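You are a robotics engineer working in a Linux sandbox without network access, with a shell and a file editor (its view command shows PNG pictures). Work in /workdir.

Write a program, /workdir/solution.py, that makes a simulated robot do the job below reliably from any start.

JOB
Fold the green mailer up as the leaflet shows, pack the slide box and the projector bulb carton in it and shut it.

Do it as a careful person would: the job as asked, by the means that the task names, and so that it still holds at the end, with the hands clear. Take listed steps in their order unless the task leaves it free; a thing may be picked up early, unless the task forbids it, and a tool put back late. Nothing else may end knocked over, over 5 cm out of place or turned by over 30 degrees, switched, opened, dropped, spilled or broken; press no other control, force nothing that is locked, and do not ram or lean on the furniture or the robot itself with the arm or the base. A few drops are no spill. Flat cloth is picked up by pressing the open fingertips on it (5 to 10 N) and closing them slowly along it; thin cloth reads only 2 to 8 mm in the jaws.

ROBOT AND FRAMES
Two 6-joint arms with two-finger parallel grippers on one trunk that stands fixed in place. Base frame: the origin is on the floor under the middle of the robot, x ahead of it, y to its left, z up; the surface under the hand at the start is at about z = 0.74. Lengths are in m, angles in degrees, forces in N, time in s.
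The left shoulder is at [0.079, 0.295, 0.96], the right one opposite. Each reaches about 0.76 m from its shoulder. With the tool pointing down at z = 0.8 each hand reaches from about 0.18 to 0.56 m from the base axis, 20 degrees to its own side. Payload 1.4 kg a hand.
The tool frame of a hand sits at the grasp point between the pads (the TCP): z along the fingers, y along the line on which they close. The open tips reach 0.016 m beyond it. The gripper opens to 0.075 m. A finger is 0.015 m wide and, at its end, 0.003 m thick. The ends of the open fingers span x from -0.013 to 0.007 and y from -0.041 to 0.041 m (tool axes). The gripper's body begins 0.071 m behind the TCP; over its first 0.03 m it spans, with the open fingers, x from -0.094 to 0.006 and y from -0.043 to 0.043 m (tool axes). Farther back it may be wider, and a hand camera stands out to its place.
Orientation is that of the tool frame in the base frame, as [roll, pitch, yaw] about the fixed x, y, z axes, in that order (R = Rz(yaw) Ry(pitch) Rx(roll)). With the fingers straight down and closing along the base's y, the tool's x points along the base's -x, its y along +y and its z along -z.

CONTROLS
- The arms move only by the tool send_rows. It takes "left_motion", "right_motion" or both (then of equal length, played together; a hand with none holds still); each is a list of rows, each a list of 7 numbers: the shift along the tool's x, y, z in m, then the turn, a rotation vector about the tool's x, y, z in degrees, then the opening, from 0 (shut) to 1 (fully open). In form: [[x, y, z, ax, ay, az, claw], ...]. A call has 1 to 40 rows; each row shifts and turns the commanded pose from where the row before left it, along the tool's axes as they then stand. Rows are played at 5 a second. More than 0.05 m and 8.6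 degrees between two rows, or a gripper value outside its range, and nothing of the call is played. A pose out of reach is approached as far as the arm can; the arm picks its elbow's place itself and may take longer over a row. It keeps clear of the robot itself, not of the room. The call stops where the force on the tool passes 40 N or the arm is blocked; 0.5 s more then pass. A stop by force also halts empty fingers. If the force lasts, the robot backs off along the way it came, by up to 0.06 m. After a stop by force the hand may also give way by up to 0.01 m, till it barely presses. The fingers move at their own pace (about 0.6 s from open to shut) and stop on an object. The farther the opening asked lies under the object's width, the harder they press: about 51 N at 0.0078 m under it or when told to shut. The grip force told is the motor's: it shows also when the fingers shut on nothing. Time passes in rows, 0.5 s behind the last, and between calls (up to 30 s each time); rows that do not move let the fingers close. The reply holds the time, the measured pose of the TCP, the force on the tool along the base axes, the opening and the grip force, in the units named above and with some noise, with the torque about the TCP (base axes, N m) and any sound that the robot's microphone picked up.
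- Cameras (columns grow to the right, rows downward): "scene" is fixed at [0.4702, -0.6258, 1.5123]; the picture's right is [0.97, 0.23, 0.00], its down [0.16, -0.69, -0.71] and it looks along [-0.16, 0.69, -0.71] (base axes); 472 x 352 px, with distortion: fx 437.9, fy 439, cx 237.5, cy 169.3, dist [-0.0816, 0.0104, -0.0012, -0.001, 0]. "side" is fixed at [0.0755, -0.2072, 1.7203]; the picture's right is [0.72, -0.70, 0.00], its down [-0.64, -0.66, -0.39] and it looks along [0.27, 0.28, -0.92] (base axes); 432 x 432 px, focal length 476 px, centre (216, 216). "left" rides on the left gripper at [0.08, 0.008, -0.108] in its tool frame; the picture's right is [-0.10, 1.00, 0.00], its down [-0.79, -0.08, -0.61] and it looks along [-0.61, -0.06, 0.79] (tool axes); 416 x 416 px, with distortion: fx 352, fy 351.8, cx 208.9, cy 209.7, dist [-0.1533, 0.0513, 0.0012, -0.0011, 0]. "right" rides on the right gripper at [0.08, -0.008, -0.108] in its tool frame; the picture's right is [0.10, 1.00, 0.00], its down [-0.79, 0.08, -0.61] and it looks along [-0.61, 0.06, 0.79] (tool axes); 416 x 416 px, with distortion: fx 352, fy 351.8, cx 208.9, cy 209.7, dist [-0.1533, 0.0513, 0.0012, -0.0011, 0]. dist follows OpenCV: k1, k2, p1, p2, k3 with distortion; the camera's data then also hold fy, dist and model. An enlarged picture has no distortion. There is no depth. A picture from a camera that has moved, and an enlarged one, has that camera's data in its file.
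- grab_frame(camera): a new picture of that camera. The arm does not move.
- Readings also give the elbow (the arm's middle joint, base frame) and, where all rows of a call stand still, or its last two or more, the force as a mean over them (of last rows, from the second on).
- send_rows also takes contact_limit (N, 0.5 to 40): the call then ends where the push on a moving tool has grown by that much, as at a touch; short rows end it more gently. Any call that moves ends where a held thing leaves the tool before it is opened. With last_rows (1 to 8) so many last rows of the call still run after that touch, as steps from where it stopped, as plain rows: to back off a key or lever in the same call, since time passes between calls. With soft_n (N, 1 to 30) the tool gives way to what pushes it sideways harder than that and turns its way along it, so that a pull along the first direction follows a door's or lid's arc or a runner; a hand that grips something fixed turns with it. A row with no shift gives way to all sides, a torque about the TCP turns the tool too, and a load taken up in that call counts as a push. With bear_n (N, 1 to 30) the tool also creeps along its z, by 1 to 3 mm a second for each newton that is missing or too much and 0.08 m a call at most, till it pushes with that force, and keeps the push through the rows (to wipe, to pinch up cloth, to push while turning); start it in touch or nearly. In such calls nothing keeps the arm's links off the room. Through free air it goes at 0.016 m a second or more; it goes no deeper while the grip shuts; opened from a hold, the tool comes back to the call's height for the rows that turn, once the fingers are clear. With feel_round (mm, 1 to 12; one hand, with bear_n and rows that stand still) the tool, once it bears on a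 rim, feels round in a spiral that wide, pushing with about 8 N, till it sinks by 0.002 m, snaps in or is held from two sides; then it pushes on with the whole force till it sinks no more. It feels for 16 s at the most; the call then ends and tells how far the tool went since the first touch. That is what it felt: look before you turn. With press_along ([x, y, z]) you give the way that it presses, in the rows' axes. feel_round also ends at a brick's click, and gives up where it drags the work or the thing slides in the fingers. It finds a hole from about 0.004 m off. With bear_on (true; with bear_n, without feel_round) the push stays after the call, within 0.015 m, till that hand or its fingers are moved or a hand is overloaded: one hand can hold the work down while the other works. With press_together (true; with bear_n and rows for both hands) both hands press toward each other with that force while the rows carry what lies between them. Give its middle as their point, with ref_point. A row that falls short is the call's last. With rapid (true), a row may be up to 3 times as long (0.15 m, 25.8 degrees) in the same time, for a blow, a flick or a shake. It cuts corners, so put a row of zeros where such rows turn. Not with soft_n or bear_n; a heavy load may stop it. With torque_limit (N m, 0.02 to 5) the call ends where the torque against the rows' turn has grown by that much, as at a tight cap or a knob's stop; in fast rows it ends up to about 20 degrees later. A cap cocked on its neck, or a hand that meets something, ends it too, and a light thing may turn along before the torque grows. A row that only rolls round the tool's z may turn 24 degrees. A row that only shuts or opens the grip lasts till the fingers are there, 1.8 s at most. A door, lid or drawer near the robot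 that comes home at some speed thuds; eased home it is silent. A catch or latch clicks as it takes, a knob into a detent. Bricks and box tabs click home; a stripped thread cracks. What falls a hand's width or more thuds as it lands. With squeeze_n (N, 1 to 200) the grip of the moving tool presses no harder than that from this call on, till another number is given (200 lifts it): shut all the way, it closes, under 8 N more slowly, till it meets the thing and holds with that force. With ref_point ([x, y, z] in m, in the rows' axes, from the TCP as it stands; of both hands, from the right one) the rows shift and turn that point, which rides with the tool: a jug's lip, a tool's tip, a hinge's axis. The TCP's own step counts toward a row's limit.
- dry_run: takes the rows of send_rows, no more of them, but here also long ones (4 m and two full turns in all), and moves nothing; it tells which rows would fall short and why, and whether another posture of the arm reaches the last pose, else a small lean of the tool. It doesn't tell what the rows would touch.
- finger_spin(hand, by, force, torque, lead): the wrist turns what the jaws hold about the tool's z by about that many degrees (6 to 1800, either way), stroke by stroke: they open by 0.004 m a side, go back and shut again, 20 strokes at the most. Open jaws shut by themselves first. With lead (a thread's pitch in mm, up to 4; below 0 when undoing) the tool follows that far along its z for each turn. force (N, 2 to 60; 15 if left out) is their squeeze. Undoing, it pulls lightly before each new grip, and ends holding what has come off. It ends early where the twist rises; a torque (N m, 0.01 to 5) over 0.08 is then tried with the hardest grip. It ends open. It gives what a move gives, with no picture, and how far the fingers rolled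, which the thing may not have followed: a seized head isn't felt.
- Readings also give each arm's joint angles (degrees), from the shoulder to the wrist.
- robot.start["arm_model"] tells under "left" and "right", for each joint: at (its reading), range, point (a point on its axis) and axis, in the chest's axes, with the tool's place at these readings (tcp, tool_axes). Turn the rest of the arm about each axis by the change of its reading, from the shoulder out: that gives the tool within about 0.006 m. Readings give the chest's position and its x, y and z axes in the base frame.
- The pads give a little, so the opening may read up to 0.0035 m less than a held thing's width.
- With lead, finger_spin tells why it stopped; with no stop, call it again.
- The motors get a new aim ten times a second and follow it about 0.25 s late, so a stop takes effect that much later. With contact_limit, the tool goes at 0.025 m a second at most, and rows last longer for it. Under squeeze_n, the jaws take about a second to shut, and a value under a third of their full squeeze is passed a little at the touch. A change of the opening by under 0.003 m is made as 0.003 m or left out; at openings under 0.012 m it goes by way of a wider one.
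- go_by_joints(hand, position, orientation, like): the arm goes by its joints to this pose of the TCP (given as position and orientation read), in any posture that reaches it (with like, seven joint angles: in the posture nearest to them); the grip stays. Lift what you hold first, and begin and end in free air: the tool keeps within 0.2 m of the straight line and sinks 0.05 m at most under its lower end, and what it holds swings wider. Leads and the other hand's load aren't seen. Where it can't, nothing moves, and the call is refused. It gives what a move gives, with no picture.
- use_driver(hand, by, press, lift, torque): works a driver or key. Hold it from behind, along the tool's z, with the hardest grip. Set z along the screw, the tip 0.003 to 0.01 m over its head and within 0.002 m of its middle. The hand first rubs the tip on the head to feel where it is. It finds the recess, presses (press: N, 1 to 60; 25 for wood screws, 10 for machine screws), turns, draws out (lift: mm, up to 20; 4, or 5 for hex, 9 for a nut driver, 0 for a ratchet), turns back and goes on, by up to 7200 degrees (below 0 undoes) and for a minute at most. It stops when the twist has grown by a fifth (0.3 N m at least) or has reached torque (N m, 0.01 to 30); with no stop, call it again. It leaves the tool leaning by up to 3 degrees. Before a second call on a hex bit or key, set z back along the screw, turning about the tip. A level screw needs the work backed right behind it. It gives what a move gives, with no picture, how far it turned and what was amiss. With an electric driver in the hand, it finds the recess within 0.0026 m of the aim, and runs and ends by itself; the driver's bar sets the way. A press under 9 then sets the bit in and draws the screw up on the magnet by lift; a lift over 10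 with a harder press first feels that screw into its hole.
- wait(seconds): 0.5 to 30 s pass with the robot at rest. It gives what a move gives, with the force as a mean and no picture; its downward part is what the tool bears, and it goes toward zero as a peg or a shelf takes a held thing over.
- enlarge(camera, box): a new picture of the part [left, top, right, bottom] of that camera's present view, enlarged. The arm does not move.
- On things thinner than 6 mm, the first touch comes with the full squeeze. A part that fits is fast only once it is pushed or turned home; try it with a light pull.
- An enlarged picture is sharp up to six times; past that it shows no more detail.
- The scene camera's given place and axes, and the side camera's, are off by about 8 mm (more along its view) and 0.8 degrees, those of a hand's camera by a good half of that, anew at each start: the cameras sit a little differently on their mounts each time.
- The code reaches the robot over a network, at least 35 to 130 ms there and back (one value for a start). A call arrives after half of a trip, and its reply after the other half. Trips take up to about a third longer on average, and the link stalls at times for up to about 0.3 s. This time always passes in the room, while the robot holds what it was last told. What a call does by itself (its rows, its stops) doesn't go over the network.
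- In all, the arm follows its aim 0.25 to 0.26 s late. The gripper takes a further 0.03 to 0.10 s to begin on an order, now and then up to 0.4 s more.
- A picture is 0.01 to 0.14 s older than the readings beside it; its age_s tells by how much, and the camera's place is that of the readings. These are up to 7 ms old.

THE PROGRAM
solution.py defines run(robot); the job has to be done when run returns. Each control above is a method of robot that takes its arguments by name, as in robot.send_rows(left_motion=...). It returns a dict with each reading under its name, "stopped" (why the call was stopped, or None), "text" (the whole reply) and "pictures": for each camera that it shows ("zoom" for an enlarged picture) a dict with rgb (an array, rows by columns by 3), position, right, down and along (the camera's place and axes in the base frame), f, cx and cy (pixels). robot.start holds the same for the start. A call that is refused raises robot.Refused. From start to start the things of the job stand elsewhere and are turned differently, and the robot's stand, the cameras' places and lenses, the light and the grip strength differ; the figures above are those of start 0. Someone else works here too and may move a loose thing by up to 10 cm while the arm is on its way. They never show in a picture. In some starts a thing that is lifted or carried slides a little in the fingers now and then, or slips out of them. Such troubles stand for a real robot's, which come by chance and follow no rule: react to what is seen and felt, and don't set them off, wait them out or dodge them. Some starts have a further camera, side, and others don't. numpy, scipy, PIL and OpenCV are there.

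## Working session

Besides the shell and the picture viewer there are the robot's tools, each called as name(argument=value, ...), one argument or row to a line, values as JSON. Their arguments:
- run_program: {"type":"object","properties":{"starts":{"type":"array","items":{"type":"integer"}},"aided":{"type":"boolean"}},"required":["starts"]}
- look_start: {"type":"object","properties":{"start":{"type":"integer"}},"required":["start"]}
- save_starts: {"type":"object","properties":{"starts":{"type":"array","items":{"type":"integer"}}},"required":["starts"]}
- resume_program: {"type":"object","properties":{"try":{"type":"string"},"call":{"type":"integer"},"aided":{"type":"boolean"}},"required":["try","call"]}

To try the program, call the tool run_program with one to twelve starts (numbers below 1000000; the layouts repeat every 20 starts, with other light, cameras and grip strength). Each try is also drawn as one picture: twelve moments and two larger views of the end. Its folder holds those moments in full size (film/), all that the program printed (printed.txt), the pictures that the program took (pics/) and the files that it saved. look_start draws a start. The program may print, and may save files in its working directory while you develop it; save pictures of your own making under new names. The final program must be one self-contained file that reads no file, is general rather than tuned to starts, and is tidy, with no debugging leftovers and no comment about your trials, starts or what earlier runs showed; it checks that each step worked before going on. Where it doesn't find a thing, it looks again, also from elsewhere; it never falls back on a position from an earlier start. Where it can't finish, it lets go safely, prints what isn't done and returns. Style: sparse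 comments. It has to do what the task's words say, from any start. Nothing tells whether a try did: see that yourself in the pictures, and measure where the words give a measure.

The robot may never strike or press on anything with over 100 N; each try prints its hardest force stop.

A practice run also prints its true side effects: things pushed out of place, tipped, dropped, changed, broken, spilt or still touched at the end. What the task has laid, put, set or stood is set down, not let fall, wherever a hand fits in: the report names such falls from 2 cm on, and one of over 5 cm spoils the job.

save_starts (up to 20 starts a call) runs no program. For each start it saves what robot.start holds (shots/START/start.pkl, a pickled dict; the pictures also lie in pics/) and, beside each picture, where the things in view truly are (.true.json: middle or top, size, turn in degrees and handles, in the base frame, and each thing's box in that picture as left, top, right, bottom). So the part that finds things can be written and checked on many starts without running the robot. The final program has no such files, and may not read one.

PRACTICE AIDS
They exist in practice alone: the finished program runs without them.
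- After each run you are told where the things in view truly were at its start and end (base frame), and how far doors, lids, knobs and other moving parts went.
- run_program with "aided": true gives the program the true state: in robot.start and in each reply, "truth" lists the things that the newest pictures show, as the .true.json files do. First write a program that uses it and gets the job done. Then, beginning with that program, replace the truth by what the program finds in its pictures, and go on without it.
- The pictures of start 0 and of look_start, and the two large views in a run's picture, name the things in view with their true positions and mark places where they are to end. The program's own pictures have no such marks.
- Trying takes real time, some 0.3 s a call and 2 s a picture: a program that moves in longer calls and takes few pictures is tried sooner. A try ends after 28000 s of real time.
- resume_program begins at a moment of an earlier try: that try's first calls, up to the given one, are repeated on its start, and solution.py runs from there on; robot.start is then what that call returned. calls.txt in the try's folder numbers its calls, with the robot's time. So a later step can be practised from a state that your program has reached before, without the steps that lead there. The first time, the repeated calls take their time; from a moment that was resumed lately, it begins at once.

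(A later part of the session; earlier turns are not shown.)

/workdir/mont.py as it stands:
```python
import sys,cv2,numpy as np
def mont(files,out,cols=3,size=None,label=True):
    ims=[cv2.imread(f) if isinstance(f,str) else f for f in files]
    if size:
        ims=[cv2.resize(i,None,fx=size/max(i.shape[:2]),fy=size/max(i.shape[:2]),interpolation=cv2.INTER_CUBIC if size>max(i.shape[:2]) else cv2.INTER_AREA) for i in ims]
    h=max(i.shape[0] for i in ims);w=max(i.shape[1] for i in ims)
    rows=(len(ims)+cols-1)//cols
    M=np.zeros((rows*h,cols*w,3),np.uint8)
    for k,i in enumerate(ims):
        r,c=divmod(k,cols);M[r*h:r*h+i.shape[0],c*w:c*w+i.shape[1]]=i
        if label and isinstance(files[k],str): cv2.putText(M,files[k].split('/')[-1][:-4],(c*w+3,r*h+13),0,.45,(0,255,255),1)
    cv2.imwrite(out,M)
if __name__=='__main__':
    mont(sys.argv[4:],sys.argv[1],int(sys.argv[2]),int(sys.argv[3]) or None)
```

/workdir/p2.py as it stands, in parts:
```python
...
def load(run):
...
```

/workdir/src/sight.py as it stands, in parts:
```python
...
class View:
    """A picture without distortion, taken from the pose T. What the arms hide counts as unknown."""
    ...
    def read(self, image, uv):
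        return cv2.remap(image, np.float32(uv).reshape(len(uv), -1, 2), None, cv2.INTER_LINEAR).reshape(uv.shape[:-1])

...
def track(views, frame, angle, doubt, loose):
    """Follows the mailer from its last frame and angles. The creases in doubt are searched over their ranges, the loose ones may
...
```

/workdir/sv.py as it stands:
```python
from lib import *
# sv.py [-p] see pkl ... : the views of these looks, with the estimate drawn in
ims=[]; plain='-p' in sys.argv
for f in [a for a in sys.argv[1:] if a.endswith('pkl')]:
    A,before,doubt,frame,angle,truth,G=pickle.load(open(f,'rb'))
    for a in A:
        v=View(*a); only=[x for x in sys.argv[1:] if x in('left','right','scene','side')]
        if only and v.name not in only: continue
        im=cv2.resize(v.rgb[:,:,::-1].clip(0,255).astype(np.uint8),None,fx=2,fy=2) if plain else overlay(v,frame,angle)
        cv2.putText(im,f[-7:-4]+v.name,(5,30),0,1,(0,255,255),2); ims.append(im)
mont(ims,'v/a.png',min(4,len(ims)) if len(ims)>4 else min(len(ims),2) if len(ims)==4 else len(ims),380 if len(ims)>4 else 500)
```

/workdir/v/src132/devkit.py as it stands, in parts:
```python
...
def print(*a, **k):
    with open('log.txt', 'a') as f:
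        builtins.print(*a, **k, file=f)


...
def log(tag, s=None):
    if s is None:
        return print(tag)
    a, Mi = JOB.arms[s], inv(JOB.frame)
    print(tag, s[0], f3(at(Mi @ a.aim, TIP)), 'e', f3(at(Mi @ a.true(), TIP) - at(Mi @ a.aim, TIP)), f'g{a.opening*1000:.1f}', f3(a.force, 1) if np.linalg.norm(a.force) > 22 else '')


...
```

```bash
cd /workdir; cat src/base.py src/model.py src/tools.py src/room.py; cat clr.py | head -80
```

```text
import re
from contextlib import contextmanager, suppress
from copy import copy

import cv2
import numpy as np
from scipy.linalg import block_diag
from scipy.optimize import least_squares
from scipy.spatial.transform import Rotation as Rot

X, Y, Z = np.eye(3)
SIDES = ("left", "right")


def unit(v):
    v = np.asarray(v, float)
    return v / np.sqrt(v @ v)


def rot(axis, deg):
    x, y, z = unit(axis)
    K, a = np.array([[0, -z, y], [z, 0, -x], [-y, x, 0]]), np.radians(deg)
    return np.eye(3) + np.sin(a) * K + (1 - np.cos(a)) * K @ K


def pose(p=(0, 0, 0), R=np.eye(3)):
    T = np.eye(4)
    T[:3, :3], T[:3, 3] = R, p
    return T


def inv(T):
    return pose(-T[:3, :3].T @ T[:3, 3], T[:3, :3].T)


def at(T, p):
    return np.asarray(p, float) @ T[:3, :3].T + T[:3, 3]


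def about(point, axis, deg):
    R = rot(axis, deg)
    return pose(point - R @ np.asarray(point, float), R)


def turn_of(R):
    return Rot.from_matrix(R).as_rotvec(degrees=True)


def misfit(A, B):
    D = inv(A) @ B
    return np.r_[D[:3, 3], turn_of(D[:3, :3])]


def axes(z, y):
    """Tool orientation with the fingers along z, closing as nearly along y as they can."""
    z = unit(z)
    x = unit(np.cross(y, z))
    return np.column_stack([x, np.cross(z, x), z])


def blend(A, B, s, roll=0.0):
    """The pose at the share s of the way from A to B, which includes that roll about z."""
    R = A[:3, :3] @ Rot.from_rotvec(s * turn_of(A[:3, :3].T @ B[:3, :3] @ rot(Z, -roll)), degrees=True).as_matrix()
    return pose(A[:3, 3] + s * (B[:3, 3] - A[:3, 3]), R @ rot(Z, s * roll))


def swing(a, b, axis):
    """The angle about axis that takes a toward b."""
    return np.degrees(np.arctan2(np.cross(a, b) @ axis, a @ b - (a @ axis) * (b @ axis)))


class Kin:
    """One arm's kinematics in the base frame."""

    def __init__(self, model, chest):
        use = [0, 1, 3, 4, 5, 6]
        self.q0 = np.array(model["at"])[use]
        self.lo, self.hi = np.array(model["range"])[use].T
        self.point = p = np.array(model["point"])[use] + chest
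        self.axis = a = np.array([unit(model["axis"][i]) for i in use])
        self.tool = pose(np.add(model["tcp"], chest), Rot.from_matrix(np.array(model["tool_axes"]).T).as_matrix())
        self.wrist = p[5] + (p[4] - p[5]) @ a[5] * a[5]

    def chain(self, q):
        """The tool's pose, and each joint's place and axis."""
        R, t, points, spins = np.eye(3), np.zeros(3), [], []
        for a, p, d in zip(self.axis, self.point, q - self.q0):
            points.append(R @ p + t)
            spins.append(R @ a)
            J = rot(a, d)
            R, t = R @ J, t + R @ (p - J @ p)
        return pose(t, R) @ self.tool, np.array(points), np.array(spins)

    def solve(self, T):
        """Joint angles for the pose T, and the degrees to spare at the tightest joint (below 0: out of reach)."""
        p, a, w = self.point, self.axis, self.wrist
        D = T @ inv(self.tool)
        pan = swing(w - p[0], at(D, w) - p[0], a[0])
        D = about(p[0], a[0], -pan) @ D
        roll = D[:3, :3] @ a[5]
        bend = np.degrees(np.arccos(np.clip(roll @ a[1], -1, 1)) - np.arccos(a[5] @ a[1])) * np.sign(np.cross(a[1], a[5]) @ a[4])
        pitch = swing(rot(a[4], bend) @ a[5], roll, a[1])
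        spin = swing(a[4], (rot(a[1], pitch) @ rot(a[4], bend)).T @ D[:3, :3] @ a[4], a[5])
        upper, fore = p[2] - p[1], p[3] - p[2]
        span = at(D, w) - rot(a[1], pitch) @ (w - p[3]) - p[1]
        cosine = (span @ span - upper @ upper - fore @ fore) / (2 * np.linalg.norm(upper) * np.linalg.norm(fore))
        elbow = np.degrees(np.arccos(np.clip(cosine, -1, 1))) - swing(upper, fore, a[1])
        lift = swing(upper + rot(a[1], elbow) @ fore, span, a[1])
        q = (self.q0 + [pan, lift, elbow, pitch - lift - elbow, bend, spin] + 180) % 360 - 180
        return q, min((q - self.lo).min(), (self.hi - q).min(), 200 * (0.99 - cosine))


def mm(*v):
    return np.array(v, float) / 1000


HALF = 0.0015


def blank():
    """The mailer's panels as name: (parent, hinge point, hinge axis, outline). Its x points to the lid, its y to the left."""
    def both(*half):
        return mm(*half, *[(u, -v) for u, v in half[::-1]])

    panels = {
        "base": (None, None, None, both((-51.7, 83.3), (51.7, 83.3))),
        "front": ("base", mm(-51.7, 0, 0), Y, both((-106.3, 0.1), (-109.2, 7.1), (-116.3, 10), (-116.3, 80), (-51.7, 80))),
        "back": ("base", mm(51.7, 0, 0), -Y, both((51.7, 80), (116.7, 80))),
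        "lid": ("back", mm(116.7, 0, 0), -Y, both((116.7, 72), (216.5, 72))),
        "tuck": ("lid", mm(216.5, 0, 0), -Y, both((216.5, 67.5), (254.6, 67.5), (264.6, 64.8), (271.9, 57.5), (274.6, 47.5))),
    }
    ear = [(54.8, 80), (54.8, 123.6), (58.5, 127.2), (98.7, 127.2), (113, 101.7), (113.5, 80)]
    wing = [(119.5, 72), (122, 84.3), (126.8, 96.5), (134, 106.6), (145.4, 116.7), (161.6, 128), (190, 128), (208.5, 72)]
    for side, s in (("left", 1), ("right", -1)):
        for name, parent, hinge, outline in (
                ("front ear", "front", 80, [(-u, v) for u, v in ear]),
                ("back ear", "back", 80, ear),
                ("wing", "lid", 72, wing),
                ("outer", "base", 83.3, [(-53, 83.3), (-53, 148.3), (53, 148.3), (53, 83.3)]),
                ("top", side + " outer", 148.3, [(-48.8, 148.3), (-48.7, 155.3), (48.7, 155.3), (48.8, 148.3)]),
                ("inner", side + " top", 155.3, [(-48.7, 155.3), (-46, 218.3), (46, 218.3), (48.7, 155.3)])):
            panels[side + " " + name] = (parent, mm(0, s * hinge, 0), s * X, mm(*outline) * [1, s])
    return panels


PANELS = blank()
CREASES = list(PANELS)[1:]


def panel_poses(frame, angle):
    out = {"base": frame}
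    for name in CREASES:
        parent, point, axis, _ = PANELS[name]
        out[name] = out[parent] @ about(point, axis, angle[name]) if angle.get(name) else out[parent]
    return out


MIRROR = np.diag([1.0, -1, 1, 1])


def other(side):
    return SIDES[1 - SIDES.index(side)]


def lean(out, near=0.0, closing=Y):
    """A left hand's orientation: from upright its wrist leans to the left by out and toward the robot by near."""
    return axes(-(rot(X, -out) @ rot(Y, -near) @ Z), closing)


def placed(p, R, tip=TIP):
    """The tool pose that has its point tip at p, which is in mm."""
    return pose(mm(*p) - R @ tip, R)


def sided(side, T):
    return T if side == "left" else MIRROR @ T @ MIRROR


def aimed(tilt, bearing=0.0, roll=0.0):
    """A left hand's orientation: the wrist is tilted from upright toward the left, and from there by bearing toward the robot.
    With no roll the fingers close in the plane of the tilt; a roll of 90 has the camera under the hand."""
    return rot(Z, bearing) @ rot(X, -tilt) @ rot(Z, -roll) @ np.diag([-1.0, 1, -1])


TABLE = 0.74
SIZE = {"slide box": mm(100, 54, 19), "bulb carton": mm(85, 40, 19)}
LABEL = {"slide box": mm(87, 41), "bulb carton": mm(76, 31)}
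LENGTH = 0.2746
PARK = {"left": pose([0.47, 0.3, TABLE]), "right": pose([0.455, -0.272, TABLE])}


def station(x):
    return pose([x, 0, TABLE + HALF])


def rectangle(T, low, high):
    return at(T, [(low[0], low[1], 0), (high[0], low[1], 0), (high[0], high[1], 0), (low[0], high[1], 0)])


def footprint(name, T, fingers=0.0):
    half = SIZE[name] / 2 + fingers * Y
    return rectangle(T, -half, half)


def sweep(A, B):
    """The ground that the flat mailer covers on its way from A to B."""
    return [at(blend(A, B, s), np.pad(p[3], ((0, 0), (0, 1)))) for s in np.linspace(0, 1, 12) for p in PANELS.values()]


ELBOW_ROOM = [rectangle(station(0), mm(150, -232), mm(575, 245)), rectangle(station(0), mm(270, -340), mm(392, 340))]
TABLE_HALVES = [np.mgrid[0.25:0.7:5j, -0.05:0.5:5j, TABLE:TABLE:1j].reshape(3, -1).T * (1, s, 1) for s in (1, -1)]


class Ground:
    """How far places on the table are from a set of outlines."""

    CELL, CORNER = 0.004, np.array([0, -0.7])

    def __init__(self, outlines):
        free = np.ones((350, 250), np.uint8)
        for outline in outlines:
            cv2.fillPoly(free, [self.cells(outline)], 0)
        self.room = self.CELL * cv2.distanceTransform(free, cv2.DIST_L2, 5)

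    def cells(self, points):
        return np.clip((points[:, :2] - self.CORNER) / self.CELL + 0.5, 0, (249, 349)).astype(np.int32)

    def around(self, outline):
        edge = np.linspace(outline, np.roll(outline, 1, 0), 12).reshape(-1, 3)
        return self.room[tuple(self.cells(edge).T[::-1])].min()


def grasps(steep=False):
    """Tool poses in an item's frame, the best first. The last ones take a far item by its near end."""
    leans = [(pitch, 0, 0) for pitch in ((0, 12) if steep else (12, 0, 25, -15, 35, -30))]
    leans += [] if steep else [(pitch, roll, 0) for pitch in (12, 30, -30) for roll in (10, -10)] + [(pitch, roll, 22) for pitch in (35, 44) for roll in (0, 10, -10)]
    return [pose(R=rot(Z, yaw)) @ placed((-end, 0, 9 + abs(pitch) / 10), rot(Y, -pitch) @ rot(X, roll) @ lean(0)) for pitch, roll, end in leans for yaw in (0, 180)]


def spots(side):
    """Places to put an item down on that side, the best first."""
    best = PARK[side]
    grid = [pose([x, y, TABLE], rot(Z, yaw)) for x in np.arange(0.325, 0.5, 0.015) for y in np.arange(-0.28, 0.3, 0.0125) for yaw in (0, 90)
            if (x < 0.48 or yaw) and y * best[1, 3] > 0]
    return [best] + sorted(grid, key=lambda T: np.linalg.norm(T[:3, 3] - best[:3, 3]))


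import pickle
for f in ('base','model','arms'): exec(open(f'/workdir/src/{f}.py').read())
from scipy.spatial.distance import cdist
st=pickle.load(open('/workdir/shots/18/start.pkl','rb'))
K={s:Kin(st['arm_model'][s],np.array(st['chest position'])) for s in SIDES}
def line(a,b,r,step=8):
    a,b=np.array(a,float),np.array(b,float); n=max(2,int(np.linalg.norm(b-a)/step)+1)
    return np.c_[np.linspace(a,b,n),np.full(n,r)]
import functools
@functools.lru_cache(None)
def hand(gap,sign):
    P={}; f=[]; t0=[]
    for z,x0 in ((15,-5),(10,-11),(4,-17),(-3,-24),(-11,-32),(-20,-41),(-30,-52),(-40,-66),(-52,-96)):
        r=(2.5+.28*(16-z))/2
        for s in (1,-1): (t0 if z>5 else f).append(line([6-r,s*(gap/2+r),z],[x0+r,s*(gap/2+r),z],r))
    P['tip']=np.vstack(t0); P['finger']=np.vstack(f)
    w=max(44,gap/2+27)
    P['rail']=np.vstack([line([-91,y,z],[-1,y,z],7,10) for y in np.linspace(-37,37,7) for z in (-67,-81)]+[line([-91,s*(w-5),-65],[-1,s*(w-5),-65],5,10) for s in (1,-1)])
    P['box']=line([-85,-5,-97],[-85,5,-97],12)
    P['cyl']=line([-44,0,-100],[-44,0,-170],29,15)
    P['cam']=np.vstack([line([-15,0,-122],[80,8*sign,-122],6),line([88,8*sign,-121],[88,8*sign,-121],18)])
    return {k:v/1000 for k,v in P.items()}
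def body(s,T,gap):
    k=K[s]; q,m=k.solve(T); F,p,a=k.chain(q)
    P={n:np.c_[at(T,v[:,:3]),v[:,3]] for n,v in hand(round(gap*1000),1 if s=='left' else -1).items()}
    w=at(T,[-.044,0,-.166])
    P['m5']=line(w*1e3,(w+a[4]*.042)*1e3,30,15)/1e3
    P['j4']=line(p[3]*1e3,p[4]*1e3,32,15)/1e3
    P['fore']=line(p[2]*1e3,p[3]*1e3,32,15)/1e3
    return P,q,m
def poly_d(Q,O):
    A,B=O,np.roll(O,-1,0); E=B-A; D=Q[:,None]-A
    t=np.clip((D*E).sum(2)/(E*E).sum(1),0,1); d=np.linalg.norm(D-t[...,None]*E,axis=2).min(1)
    c=((A[:,1]>Q[:,1:])!=(B[:,1]>Q[:,1:]))&(Q[:,:1]<A[:,0]+(Q[:,1:]-A[:,1])*E[:,0]/np.where(E[:,1]==0,1e-12,E[:,1]))
    return np.where(c.sum(1)%2,0,d)
def dists(P,frame,ang):
    out={}; names=list(P); S=np.vstack([P[n] for n in names]); idx=np.cumsum([0]+[len(P[n]) for n in names[:-1]])
    def put(k,d):
        for n,v in zip(names,np.minimum.reduceat(d-S[:,3],idx)): out[n,k]=v*1000
    for k,T in panel_poses(frame,ang).items():
        if abs(T[2,2]-1)<1e-6 and T[2,3]<.742: continue
        Q=at(inv(T),S[:,:3]); put(k,np.hypot(poly_d(Q[:,:2],PANELS[k][3]),Q[:,2])-HALF)
    put('table',S[:,2]-.743)
    d=np.maximum(np.array([-1,-1,.80])-S[:,:3],S[:,:3]-[.16,1,.89]); put('plate',np.linalg.norm(np.maximum(d,0),axis=1)+np.minimum(d.max(1),0))
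    return out
def report(tag,frame,ang,hands,below=12,skip=('tip',)):
    B={}; s=tag
    for side,(T,gap) in hands.items():
        P,q,m=body(side,T,gap); B[side]=P; d=dists(P,frame,ang)
        s+=f" | {side[0]} q{q.round().astype(int).tolist()} sp{m:.0f} "+" ".join(f"{a}/{b.replace('left ','L').replace('right ','R')}:{v:.0f}" for (a,b),v in sorted(d.items(),key=lambda kv:kv[1]) if v<below and a not in skip)
    if len(B)==2:
        d={(i,j):(cdist(a[:,:3],b[:,:3])-a[:,3:]-b[:,3]).min()*1000 for i,a in B['left'].items() for j,b in B['right'].items()}
        k=min(d,key=d.get); s+=f" | LR {k[0]}/{k[1]}:{d[k]:.0f}"
    print(s)
```

```bash
cd /workdir; for d in runs/13[125]_start*; do grep -aq '^over 31 r' $d/log.txt && echo "${d##*/} $(grep -a '^over [0-9]* r' $d/log.txt | head -4 | grep -ao 'e \[[^]]*\]' | tr '\n' ' ') $(grep -a -A4 '^over 31 r' $d/log.txt | grep -ao 'Rwi=[0-9/]*' | head -1)"; done; cat src/devkit.py
```

```text
131_start1 e [-2 -0 -2] e [-0 2 0] e [5 -1 2] e [7 -3 3]  Rwi=97
131_start11 e [-3 -2 -2] e [2 -1 0] e [5 -3 2] e [7 -5 4]  Rwi=98
131_start15 e [-5 0 -3] e [-6 -2 -7] e [-5 -4 -9] e [-9 -1 -9]  Rwi=60
131_start19 e [-0 1 -2] e [1 1 1] e [6 -0 2] e [8 -2 5]  Rwi=98
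131_start4 e [-3 1 -3] e [-1 2 0] e [5 -1 1] e [6 -2 5]  Rwi=98
131_start6 e [-3 4 -3] e [-2 4 2] e [4 1 3] e [5 -1 3]  Rwi=97
131_start9 e [-6 1 -2] e [-5 -0 -6] e [-6 1 -6] e [-8 4 -4]  Rwi=59
132_start10 e [-4 3 -0] e [-2 4 3] e [5 -0 6] e [6 -1 6]  Rwi=98
132_start16 e [-4 3 -0] e [-4 4 3] e [3 1 3] e [5 -1 7]  Rwi=97
132_start20 e [-5 2 2] e [-2 3 6] e [5 1 7] e [6 -1 9]  Rwi=98
132_start22 e [-3 1 -1] e [-1 1 2] e [5 -2 2] e [6 -4 3]  Rwi=99
132_start23 e [-5 1 -2] e [-5 -1 -6] e [-6 -1 -7] e [-10 2 -7]  Rwi=62
132_start25 e [-6 2 -2] e [-7 1 -4] e [-7 1 -6] e [-9 3 -6]  Rwi=63
132_start27 e [-2 1 -3] e [-1 4 2] e [6 2 3] e [7 -1 5]  Rwi=98
132_start32 e [-2 0 -3] e [-1 2 1] e [4 -0 1] e [6 -3 4]  Rwi=97
132_start37 e [-3 1 -1] e [-2 4 2] e [4 1 3] e [6 -1 6]  Rwi=94
135_start20 e [-6 3 -0] e [-5 3 3] e [4 -1 5] e [5 -3 5]  Rwi=99
135_start26 e [-3 2 -0] e [-0 3 2] e [5 1 3] e [5 -1 4]  Rwi=97
135_start28 e [-4 0 -1] e [-2 2 2] e [6 1 5] e [7 -1 5]  Rwi=32
135_start37 e [-5 2 1] e [-2 3 5] e [4 -1 5] e [6 -4 7]  Rwi=89
135_start39 e [-3 1 -2] e [-4 1 -6] e [-2 -1 -9] e [-6 2 -10]  Rwi=62/65
135_start41 e [-3 3 -3] e [1 4 2] e [7 1 2] e [7 -1 4]  Rwi=100
135_start49 e [-6 3 -4] e [-6 -2 -9] e [-3 0 -7] e [-4 3 -0]  Rwi=32/52
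135_start53 e [-2 0 0] e [0 1 3] e [5 0 4] e [6 -2 6]  Rwi=97
135_start58 e [-1 3 -1] e [-1 3 3] e [5 -0 3] e [6 -2 5]  Rwi=96


import pickle, glob, os, builtins


def print(*a, **k):
    with open('log.txt', 'a') as f:
        builtins.print(*a, **k, file=f)


class Counted:
    def __init__(self, robot, n=0):
        self.robot, self.n, self.start, self.Refused, self.time = robot, n, robot.start, robot.Refused, robot.start['time']
        self.truth = {t['name']: t for t in robot.start.get('truth', [])}

    def __getattr__(self, name):
        def call(**k):
            self.n += 1
            r = getattr(self.robot, name)(**k)
            self.time = r.get('time', self.time)
            if name in ('grab_frame', 'enlarge'):
                self.truth.update({t['name']: t for t in r.get('truth', [])})
            else:
                self.truth = {}
            return r
        return call


_init = View.__init__
def _keep(self, *a):
    _init(self, *a)
    self.args = a
View.__init__ = _keep


def nick(n):
    return "".join(w[0].upper() if w in ("left", "right") else w[:2] for w in n.split())


def f3(v, k=1000):
    return "[" + " ".join(f"{x*k:.0f}" for x in v) + "]"


def true_frame():
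    t = RB.truth.get("green mailer")
    return t and pose([*t["centre"][:2], 0.7415], rot(Z, (t["yaw"] + 180) % 180 - 90))


def true_angles():
    return {t["name"][13:].replace(" wall top", " top").replace(" wall", "").replace("lid wing", "wing").replace(" flap", "").replace("lid tuck", "tuck"): t["now"]
            for t in RB.truth.values() if "now" in t and t["name"].startswith("green mailer ")}


def true_item(name):
    return next((pose([*t["centre"][:2], t["centre"][2] - .0095], rot(Z, t["yaw"])) for n, t in RB.truth.items() if n.endswith(name) and 'goal' not in n), None)


def gauge():
    return JOB.__dict__.get('gauge', np.eye(4))


def log(tag, s=None):
    if s is None:
        return print(tag)
    a, Mi = JOB.arms[s], inv(JOB.frame)
    print(tag, s[0], f3(at(Mi @ a.aim, TIP)), 'e', f3(at(Mi @ a.true(), TIP) - at(Mi @ a.aim, TIP)), f'g{a.opening*1000:.1f}', f3(a.force, 1) if np.linalg.norm(a.force) > 22 else '')


def log_stop(stopped, orders):
    import sys
    f, names = sys._getframe(1), []
    while f:
        names.append(f'{f.f_code.co_name}'); f = f.f_back
    print('STOP', stopped[8:80], '<'.join(names[2:6]), *[f"{s[0]} {f3(at(inv(JOB.frame) @ a.true(), TIP))} F{f3(a.force, 1)} q{f3(a.q, 1)}" for s, a in JOB.arms.arm.items() if s in orders])


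def log_shot(s, on=True):
    if on:
        v = JOB.eyes.grab(s)
        cv2.imwrite(f'shot_{RB.n:03d}.png', np.uint8(v.rgb[:, :, ::-1].clip(0, 255)))


def log_lean(n):
    if n > 7:
        print(f'~{n}', end=' ')


def log_see(views, frame, B, doubt, share):
    import sys
    F, A, before = true_frame(), true_angles(), (JOB.frame, JOB.angle)
    last = JOB.__dict__.setdefault('shown', dict.fromkeys(CREASES, 0.0))
    s = ' '.join(f"{nick(c)}={B[c]:.0f}" + (f"/{A[c]:.0f}" if c in A and abs(A[c] - B[c]) > 2.5 else '' if c in A else '?')
                 for c in CREASES if c in doubt or abs(A.get(c, B[c]) - last[c]) > 2.5 or abs(A.get(c, B[c]) - B[c]) > 12)
    last.update({c: A.get(c, B[c]) for c in CREASES if c in doubt or abs(A.get(c, B[c]) - last[c]) > 2.5})
    e = '' if F is None else misfit(gauge() @ F, frame)[[0, 1, 5]] * (1000, 1000, 1)
    f = sys._getframe(2)
    print(f' @{RB.n} {f.f_code.co_name}', f3(frame[:2, 3]), f'{swing(X, frame[:3, 0], Z):.0f}', ('E' + f3(e, 1)) if len(e) and np.abs(e).max() > 3.5 else '', f's{share:.1f}' if share < .55 else '', s)
    pickle.dump(([v.args for v in views], before, doubt, frame, B, RB.truth, gauge()), open(f'see_{RB.n:03d}.pkl', 'wb'))


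def log_item(views, name, near, T, score):
    G = true_item(name)
    e = None if G is None or T is None else misfit(gauge() @ G, T)
    print(f' @{RB.n} item', name[:5], f'{score:.2f}', None if T is None else f3(T[:3, 3]), '' if e is None else f3([*e[:3] * 1000, (e[5] + 90) % 180 - 90], 1))
    pickle.dump(([v.args for v in views], name, near, T, RB.truth, gauge()), open(f'item_{RB.n:03d}_{name[:2]}.pkl', 'wb'))


def log_survey(views, chi):
    F = true_frame()
    if F is not None:
        JOB.gauge = JOB.frame @ inv(F)
    print('survey', [sum(v.name == s for v in views) for s in SIDES], len(views), f'chi {np.median(chi):.2f} {chi.max():.2f}', '' if F is None else f3(misfit(F, JOB.frame)[[0, 1, 5]] * (1000, 1000, 1), 1),
          *[f3(JOB.arms[s].offset, 1) for s in SIDES])


def peek(p=(0, 0, 40), h=.2):
    for n in JOB.eyes.fixed:
        JOB.eyes.zoom(n, at(JOB.frame, mm(*p) + h * np.array(box((-1, 1), (-1, 1), (0,)))))


def save(name):
    arms = JOB.arms
    arms.wait(0.5)
    pickle.dump((RB.n, RB.time, name, {k: v for k, v in JOB.eyes.__dict__.items() if k not in ('robot', 'arms')}, {k: v for k, v in JOB.__dict__.items() if k not in ('arms', 'robot', 'eyes')},
                 {s: {k: v for k, v in arms[s].__dict__.items() if k != 'kin'} for s in SIDES}, MODEL), open(f'cp_{name}.pkl', 'wb'))
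    print(f'== {name} {RB.n} t={RB.time:.0f}')


def begin(robot, cls):
    """Returns the name of the last stage that is done."""
    global RB, JOB, MODEL
    done = None
    if robot.start['time'] > 0:
        cks = [pickle.load(open(f, 'rb')) for f in sorted(glob.glob('/workdir/runs/*/cp_*.pkl'), reverse=True)[:900]]
        best = min(cks, key=lambda ck: abs(ck[1] - robot.start['time']) / 10 + 300 * sum(np.abs(ck[5][s]['read'][:3, 3] - robot.start[s + '_position']).max() for s in SIDES))
        print('resuming', best[2], best[0], round(best[1] - robot.start['time'], 2))
        n, _, done, eyes, job, arms, MODEL = best
        robot.start['arm_model'], robot.start['pictures'] = MODEL, eyes['lens']
        RB = Counted(robot, n)
        JOB = cls(RB)
        JOB.__dict__.update(job)
        JOB.eyes.__dict__.update(eyes)
        for s in SIDES:
            JOB.arms[s].__dict__.update(arms[s])
    else:
        RB, MODEL = Counted(robot), robot.start['arm_model']
        JOB = cls(RB)
    return done


def run(robot):
    done = begin(robot, Job)
    stages = [s.__name__ for _, s in STEPS]
    stages = stages[stages.index(done) + 1:] if done else stages
    try:
        for name in stages[:stages.index(LAST) + 1] if LAST in stages else stages:
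            getattr(JOB, name)()
            save(name)
    except Trouble as e:
        print("TROUBLE", e)
        peek()
        JOB.withdraw()
```

```bash
cd /workdir; for s in 26 58; do echo "### $s"; d=runs/135_start$s; awk '/== lid_flaps/{p=1} p' $d/log.txt | cut -c1-150 | head -44; done;  for s in 20 39; do echo "### $s"; d=runs/135_start$s; awk '/== lid_flaps/{p=1} p' $d/log.txt | cut -c1-150; done
```

```text
### 26
== lid_flaps 544 t=842
lid 15 0 l [17 8 147] e [-1 1 -3] g31.8 
lid 30 0 l [-5 8 134] e [4 2 -2] g38.5 
lid 38 0 l [-12 8 123] e [-1 2 -5] g41.9 
lid 44 1 l [-16 8 113] e [-5 4 -9] g46.1 
 @553 lay_lid [363 9] 1 E[-2 7 2] s0.5 li=53 tu=116/90 Rin=93?
lid 49 3 l [-16 8 106] e [-4 2 -12] g49.3 
lid 54 4 l [-18 8 99] e [-4 3 -11] g52.6 
lid 60 4 l [-20 8 90] e [-4 4 -11] g52.4 
lid 67 4 l [-22 8 81] e [-4 4 -12] g52.6 
 @560 lay_lid [368 9] 1   li=82 tu=108/72
 @564 shut [368 7] 1 E[-4 -0 1]  li=88/85 tu=90/55
lid l [-44 11 66] e [2 -1 3] g75.0 
 @572 shut [368 8] 1   li=52? tu=90? Rin=93/97
 @576 shut [366 8] 1 E[-4 1 -0]  li=53? tu=52?
opened l [13 50 193] e [2 2 0] g0.0 
 @586 reopen [401 14] -15 E[-5 1 3] s0.4 li=39? tu=56?
lid 15 0 l [-6 8 113] e [-12 6 -18] g41.2 
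lid 30 0 l [-6 8 113] e [-12 6 -18] g41.2 
lid 38 0 l [-6 8 113] e [-12 6 -18] g41.2 
lid 44 8 l [1 8 106] e [-14 8 -19] g44.3 
 @595 lay_lid [414 10] -21   li=54/73 tu=116/65 Rin=93?
lid 49 9 l [-0 8 100] e [-14 7 -20] g44.2 
lid 54 9 l [-2 8 93] e [-13 7 -19] g47.2 
lid 60 9 l [-4 8 86] e [-11 6 -16] g47.4 
lid 67 9 l [-7 8 78] e [-11 7 -12] g50.5 
 @602 lay_lid [426 4] -25   fr=89 li=88/85 tu=108/64
 @606 shut [427 3] -26   li=88 tu=90/53
lid l [-46 16 66] e [1 1 3] g74.9 
 @614 shut [428 5] -26   li=53? tu=90? Rin=93/97
 @618 shut [427 4] -26   li=55? tu=50?
~8 ~8 ~8 ~8 ~11 ~8 ~8 opened l [14 50 195] e [7 5 -4] g0.0 
~8 ~10 ~12 ~14 Drawing back, as the left hand cannot reach [0.441 0.169 0.893].
~8  @632 locate [436 2] -30   li=40? Lto=86? Lin=93? Rin=93?
 @636 shut [435 3] -30 E[-4 1 -0]  li=40 tu=49 Rin=93/97
~8 ~8 ~9 ~9 ~9 ~8 ~13 Drawing back, as the left hand cannot reach [0.446 0.152 0.874].
 @648 locate [438 5] -31   li=41? Rin=93?
TROUBLE the crease 'lid' does not stay folded
### 58
== lid_flaps 484 t=740
lid 15 0 l [17 8 147] e [-3 -1 -1] g31.9 
lid 30 0 l [-5 8 134] e [3 -1 1] g38.9 
lid 38 0 l [-12 8 123] e [-2 -0 -2] g42.0 
lid 44 2 l [-15 8 113] e [-7 3 -10] g45.8 
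 @494 lay_lid [369 2] 1   li=54 tu=116/90 Rin=93?
lid 49 5 l [-14 8 106] e [-7 3 -11] g49.0 
lid 54 6 l [-15 8 99] e [-8 3 -12] g51.9 
lid 60 8 l [-16 8 90] e [-8 4 -13] g51.9 
lid 67 8 l [-18 8 81] e [-7 4 -14] g51.9 
 @501 lay_lid [377 5] -0   li=83 tu=108/68
 @505 shut [380 3] 0   li=86 tu=90/54
lid l [-47 9 66] e [2 -0 3] g75.1 
 @512 shut [379 7] 1  s0.5 li=53? tu=90? Rin=93/86
 @515 shut [379 6] 0   li=54? tu=49?
opened l [15 50 195] e [3 0 -0] g0.0 
 @524 reopen [395 14] -9   li=40? tu=49?
lid 15 0 l [-6 8 112] e [-10 6 -16] g40.9 
lid 30 0 l [-6 8 112] e [-10 6 -16] g40.9 
lid 38 0 l [-6 8 112] e [-10 6 -16] g40.9 
lid 44 7 l [-1 8 106] e [-12 7 -17] g43.8 
 @533 lay_lid [414 13] -13   li=60/71 tu=116/63 Rin=93?
lid 49 9 l [-0 8 100] e [-13 8 -19] g43.8 
lid 54 9 l [-2 8 93] e [-12 6 -18] g47.0 
lid 60 9 l [-4 8 86] e [-10 6 -17] g47.0 
lid 67 9 l [-7 8 78] e [-10 6 -13] g50.2 
 @539 lay_lid [429 10] -17   li=86 tu=108/63
 @542 shut [434 8] -18   li=86 tu=90/53
lid l [-47 13 66] e [0 -0 2] g74.8 
 @550 shut [433 8] -18  s0.5 li=55? tu=90? Rin=93/86
 @554 shut [431 10] -18 E[-5 0 -0]  li=55? tu=49?
opened l [15 50 195] e [2 -1 4] g0.0 
~8 ~10 ~8 ~9 ~9 ~9 ~9 ~8  @564 reopen [466 2] -36   li=42? tu=49
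lid 15 0 l [-7 8 109] e [-8 0 -20] g42.3 
lid 30 0 l [-7 8 109] e [-8 0 -20] g42.0 
lid 38 0 l [-7 8 109] e [-8 0 -20] g42.0 
lid 44 6 l [-2 8 106] e [-12 0 -21] g42.3 
 @573 lay_lid [481 -8] -39  s0.4 li=60/75 tu=116/62 Rin=93?
lid 49 9 l [-0 8 100] e [-11 0 -23] g45.2 
lid 54 9 l [-2 8 93] e [-9 0 -21] g45.2 
lid 60 9 l [-4 8 86] e [-9 0 -18] g48.1 
lid 67 9 l [-7 8 78] e [-8 1 -13] g51.3 
 @580 lay_lid [496 -19] -43  s0.5 li=86 tu=108/62
 @584 shut [500 -22] -44   li=87 tu=90/53 Rin=93/87
### 20
== lid_flaps 504 t=808
lid 15 0 l [17 8 147] e [-4 3 -4] g31.4 
lid 30 0 l [1 8 127] e [1 2 -0] g35.2 
lid 38 0 l [-5 8 115] e [-4 3 -3] g38.9 
lid 44 2 l [-5 8 106] e [-9 4 -5] g42.2 
 @514 lay_lid [367 5] -0 E[-0 4 0]  li=55 tu=116/106 Rin=93?
lid 49 7 l [-2 8 100] e [-9 1 -7] g45.5 
lid 54 8 l [-3 8 93] e [-4 5 -8] g45.9 
lid 60 6 l [-8 8 86] e [-3 4 -12] g48.8 
lid 67 4 l [-12 8 78] e [-0 4 -3] g48.5 
 @521 lay_lid [379 8] -0   li=78 tu=108/100 Rwi=99/96
 @525 shut [377 7] 1   li=86/89 tu=90 Rto=86/83
lid l [-42 10 66] e [2 3 -1] g74.7 
 @533 shut [377 8] 1   li=90? Rin=93/96
== close 535 t=851
### 39
== lid_flaps 564 t=907
lid 15 0 l [17 8 147] e [-3 1 -4] g31.6 
lid 30 0 l [1 8 127] e [-2 1 -3] g35.4 
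lid 38 0 l [-5 8 115] e [-5 2 -4] g38.8 
lid 44 3 l [-4 8 106] e [-7 2 -6] g42.2 
 @573 lay_lid [361 9] 3 E[-2 4 1]  li=51 tu=116 Rwi=92/96
lid 49 6 l [-4 8 100] e [-8 -2 -5] g43.2 
lid 54 7 l [-4 8 93] e [-6 1 -8] g46.8 
lid 60 7 l [-7 8 86] e [-6 1 -9] g46.8 
lid 67 6 l [-10 8 78] e [-4 2 -3] g49.6 
 @579 lay_lid [369 11] 3   li=78 tu=108/100
 @582 shut [369 9] 3   li=87/90 tu=90
lid l [-39 8 66] e [-2 4 -2] g75.0 
 @589 shut [369 9] 3   li=89?
== close 591 t=946
```

```bash
cd /workdir; cat lib.py | head -60; python3 sv.py runs/135_start20/see_514.pkl runs/135_start26/see_553.pkl; grep -a 'lay_lid' runs/13[125]_start*/log.txt | cut -c1-120 | head -40
```

```text
import sys,pickle,glob,json,os,time
for f in ('base','model','arms','tools','room','sight','eyes'): exec(open(f'/workdir/src/{f}.py').read())
from mont import mont
np.set_printoptions(precision=2,suppress=True,linewidth=200)
def overlay(v,frame,angle,reach=.003):
    im=np.clip(v.rgb*(0.55+.45*v.free[...,None]),0,255).astype(np.uint8)[:,:,::-1].copy(); im=cv2.resize(im,None,fx=2,fy=2)
    poses=stacked(frame,angle)
    for T,(n,p) in zip(poses,PANELS.items()):
        o=np.pad(p[3],((0,0),(0,1))); o[:,2]=HALF*np.sign((v.T[:3,3]-T[:3,3])@T[:3,2])
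        for a,b in zip(o,np.roll(o,-1,0)):
            uv=v.project(at(T,np.linspace(a,b,max(2,int(np.linalg.norm(b-a)/.004)))))
            for q in uv: cv2.circle(im,tuple(np.clip(2*q+.5,-50,2000).round().astype(int).tolist()),1,(0,0,255),-1)
    return im
def truth_of(s):
    T={}
    for f in glob.glob(f'/workdir/shots/{s}/pics/*.true.json'):
        t=json.load(open(f)); t=t if isinstance(t,list) else t['things']; T.update({x['name']:x for x in t})
    return T
def frame_of(T):
    m=T['green mailer']; return pose([*m['centre'][:2],.7415],rot(Z,(m['yaw']+180)%180-90))
FLAT=dict.fromkeys(CREASES,0.)
def err(D): return np.r_[D[:3,3]*1000,turn_of(D[:3,:3])]
runs/131_start1/log.txt: @518 lay_lid [364 4] 1   li=3 tu=102/108 Rin=93?
runs/131_start1/log.txt: @528 lay_lid [368 5] 1   li=73 tu=106/103
runs/131_start11/log.txt: @556 lay_lid [367 5] 0   li=1 tu=102 Rin=93?
runs/131_start11/log.txt: @566 lay_lid [369 5] 0   li=76
runs/131_start15/log.txt: @513 lay_lid [369 8] 1   li=2 tu=102/108
runs/131_start15/log.txt: @521 lay_lid [371 10] 2   li=75
runs/131_start19/log.txt: @577 lay_lid [366 -0] 0   li=2 tu=102/105 Rin=93?
runs/131_start19/log.txt: @587 lay_lid [367 1] 0   li=76 Rin=93/85
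runs/131_start4/log.txt: @506 lay_lid [363 7] 0   li=1 tu=102/107 Rin=93?
runs/131_start4/log.txt: @514 lay_lid [365 9] 0 E[-0 4 1]  li=74 tu=106/102
runs/131_start6/log.txt: @621 lay_lid [370 2] 0   li=3 tu=102/108 Rin=93?
runs/131_start6/log.txt: @630 lay_lid [369 4] 0   li=77 tu=106/101
runs/131_start9/log.txt: @545 lay_lid [364 5] -0   li=4 tu=102 Rin=93?
runs/131_start9/log.txt: @554 lay_lid [363 5] -0   ba=90 li=72 tu=106/112
runs/132_start10/log.txt: @525 lay_lid [361 -1] 0   li=3 tu=102
runs/132_start10/log.txt: @534 lay_lid [363 1] 0   li=76
runs/132_start16/log.txt: @519 lay_lid [360 6] -0   li=4 tu=102 Rin=93?
runs/132_start16/log.txt: @527 lay_lid [361 10] 1 E[-2 5 1]  li=73 tu=106/110
runs/132_start20/log.txt: @573 lay_lid [368 -5] -2   li=3 tu=102
runs/132_start20/log.txt: @583 lay_lid [370 -4] -3   fr=89 li=76 tu=106/90 Rin=93?
runs/132_start20/log.txt: @603 lay_lid [376 1] -4   li=70/74 tu=102/71 Rin=93?
runs/132_start20/log.txt: @613 lay_lid [381 3] -5   li=86 tu=106/68
runs/132_start20/log.txt: @633 lay_lid [394 5] -7   li=70/73 tu=102/69 Rin=93?
runs/132_start20/log.txt: @643 lay_lid [398 5] -8   li=86 tu=106/67
runs/132_start22/log.txt: @514 lay_lid [369 6] -0 E[-1 5 -0]  li=4 tu=102/109 Rin=93?
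runs/132_start22/log.txt: @523 lay_lid [372 3] -0   li=77 tu=106
runs/132_start23/log.txt: @545 lay_lid [365 -2] -0   li=3 tu=102/112 Rin=93?
runs/132_start23/log.txt: @554 lay_lid [365 1] -0   li=77 tu=106
runs/132_start25/log.txt: @521 lay_lid [363 3] 1   li=4 tu=102/105 Rin=93?
runs/132_start25/log.txt: @531 lay_lid [363 4] 1   li=74 tu=106/111
runs/132_start27/log.txt: @571 lay_lid [365 5] 1   li=2 tu=102/106
runs/132_start27/log.txt: @580 lay_lid [368 7] 1   li=75 Rin=93?
runs/132_start32/log.txt: @550 lay_lid [365 5] 0   li=3 tu=102/108 Rin=93?
runs/132_start32/log.txt: @559 lay_lid [369 5] -0   li=67
runs/132_start37/log.txt: @575 lay_lid [371 -0] -0   li=4 tu=102/107
runs/132_start37/log.txt: @584 lay_lid [372 1] -1   li=77 tu=106/103
runs/135_start20/log.txt: @514 lay_lid [367 5] -0 E[-0 4 0]  li=55 tu=116/106 Rin=93?
runs/135_start20/log.txt: @521 lay_lid [379 8] -0   li=78 tu=108/100 Rwi=99/96
runs/135_start26/log.txt: @553 lay_lid [363 9] 1 E[-2 7 2] s0.5 li=53 tu=116/90 Rin=93?
runs/135_start26/log.txt: @560 lay_lid [368 9] 1   li=82 tu=108/72
```

View /workdir/v/a.png

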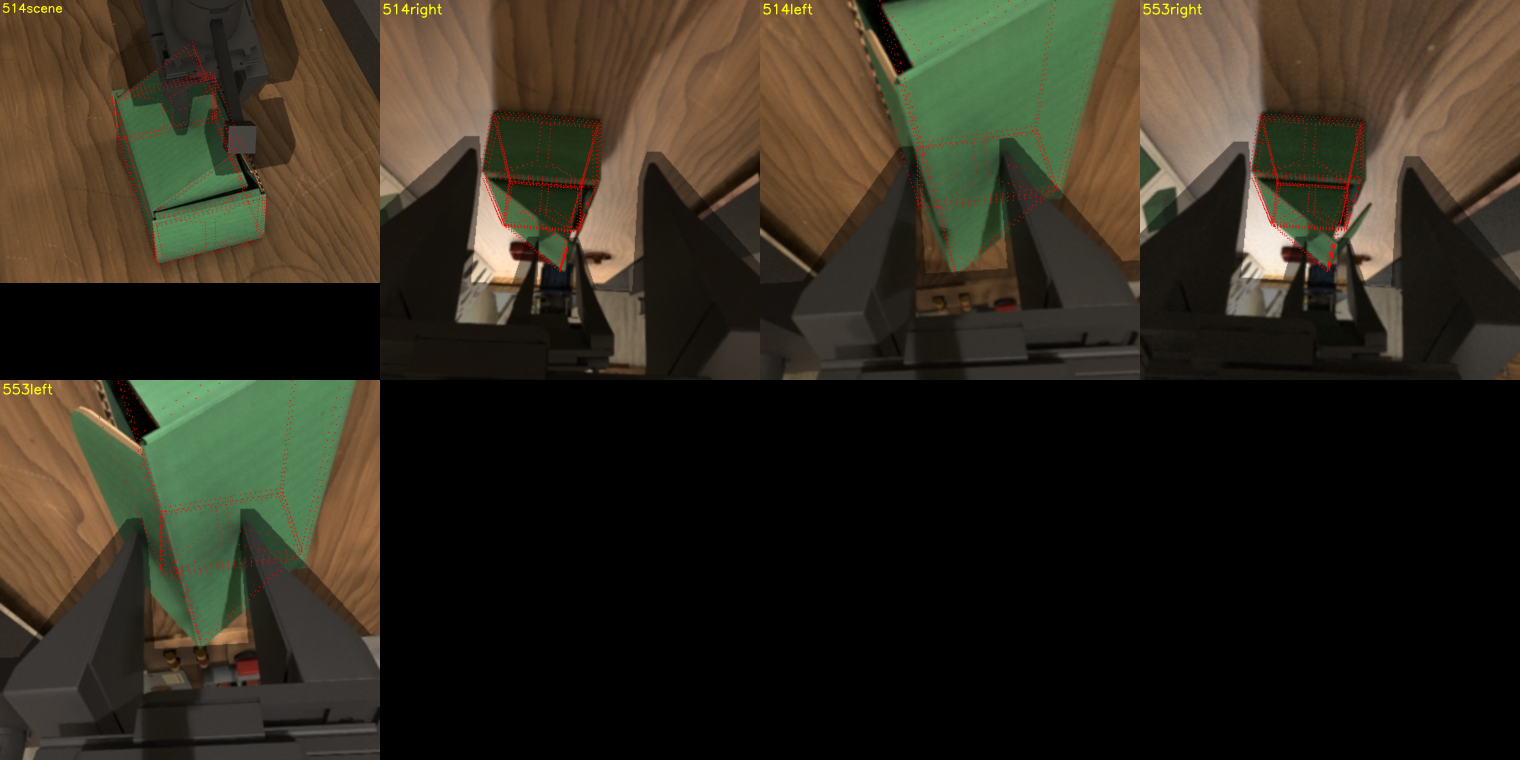

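```bash
cd /workdir; cat > t_tuck.py <<'E'
from lib import *
import re
def tru(truth):
    return {t["name"][13:].replace(" wall top", " top").replace(" wall", "").replace("lid wing", "wing").replace(" flap", "").replace("lid tuck", "tuck"): t["now"] for t in truth.values() if "now" in t and t["name"].startswith("green mailer ")}
for d in sorted(glob.glob('runs/135_start*')):
    ns=[int(m) for m in re.findall(r'@(\d+) lay_lid',open(d+'/log.txt').read())][:2]
    for n in ns:
        A,before,doubt,frame,angle,truth,G=pickle.load(open(f'{d}/see_{n:03d}.pkl','rb'))
        t=tru(truth); out=''
        for names in (('left','right','scene','side'),('left','right')):
            views=[View(*a) for a in A if a[0] in names]
            t0=time.time()
            f,a,s=track(views,before[0],dict(before[1],tuck=116),{**doubt,'tuck':(50,124)},[])
            out+=f" | lid {a['lid']:.0f} tuck {a['tuck']:.0f} s{s:.2f}"
        print(d[-7:],n,[a[0] for a in A],f"true {t.get('lid',-1):.0f} {t.get('tuck',-1):.0f}",out)
E
python3 t_tuck.py
```

```text
start20 514 ['scene', 'right', 'left'] true 54 106  | lid 55 tuck 106 s0.70 | lid 54 tuck 107 s0.65
start20 521 ['scene', 'right', 'left'] true 78 100  | lid 78 tuck 119 s0.77 | lid 78 tuck 117 s0.71
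start26 553 ['right', 'left'] true 53 90  | lid 54 tuck 92 s0.65 | lid 54 tuck 92 s0.65
start26 560 ['scene', 'right', 'left'] true 81 72  | lid 83 tuck 73 s0.82 | lid 83 tuck 73 s0.82
start37 523 ['scene', 'right', 'left'] true 48 111  | lid 50 tuck 111 s0.70 | lid 49 tuck 113 s0.65
start37 530 ['scene', 'right', 'left'] true 76 101  | lid 76 tuck 116 s0.79 | lid 77 tuck 116 s0.72
start39 573 ['right', 'left'] true 51 115  | lid 51 tuck 124 s0.69 | lid 51 tuck 124 s0.69
start39 579 ['right', 'left'] true 77 100  | lid 78 tuck 124 s0.74 | lid 78 tuck 124 s0.74
start41 463 ['right', 'left'] true 44 105  | lid 45 tuck 106 s0.68 | lid 45 tuck 106 s0.68
start41 469 ['right', 'left'] true 75 87  | lid 76 tuck 89 s0.77 | lid 76 tuck 89 s0.77
start53 539 ['scene', 'right', 'left', 'side'] true 50 94  | lid 51 tuck 95 s0.72 | lid 50 tuck 96 s0.66
start53 547 ['scene', 'right', 'left', 'side'] true 82 72  | lid 83 tuck 72 s0.82 | lid 83 tuck 72 s0.83
start58 494 ['scene', 'right', 'left'] true 54 90  | lid 55 tuck 91 s0.74 | lid 54 tuck 92 s0.69
start58 501 ['scene', 'right', 'left'] true 83 68  | lid 84 tuck 68 s0.84 | lid 84 tuck 69 s0.86
```

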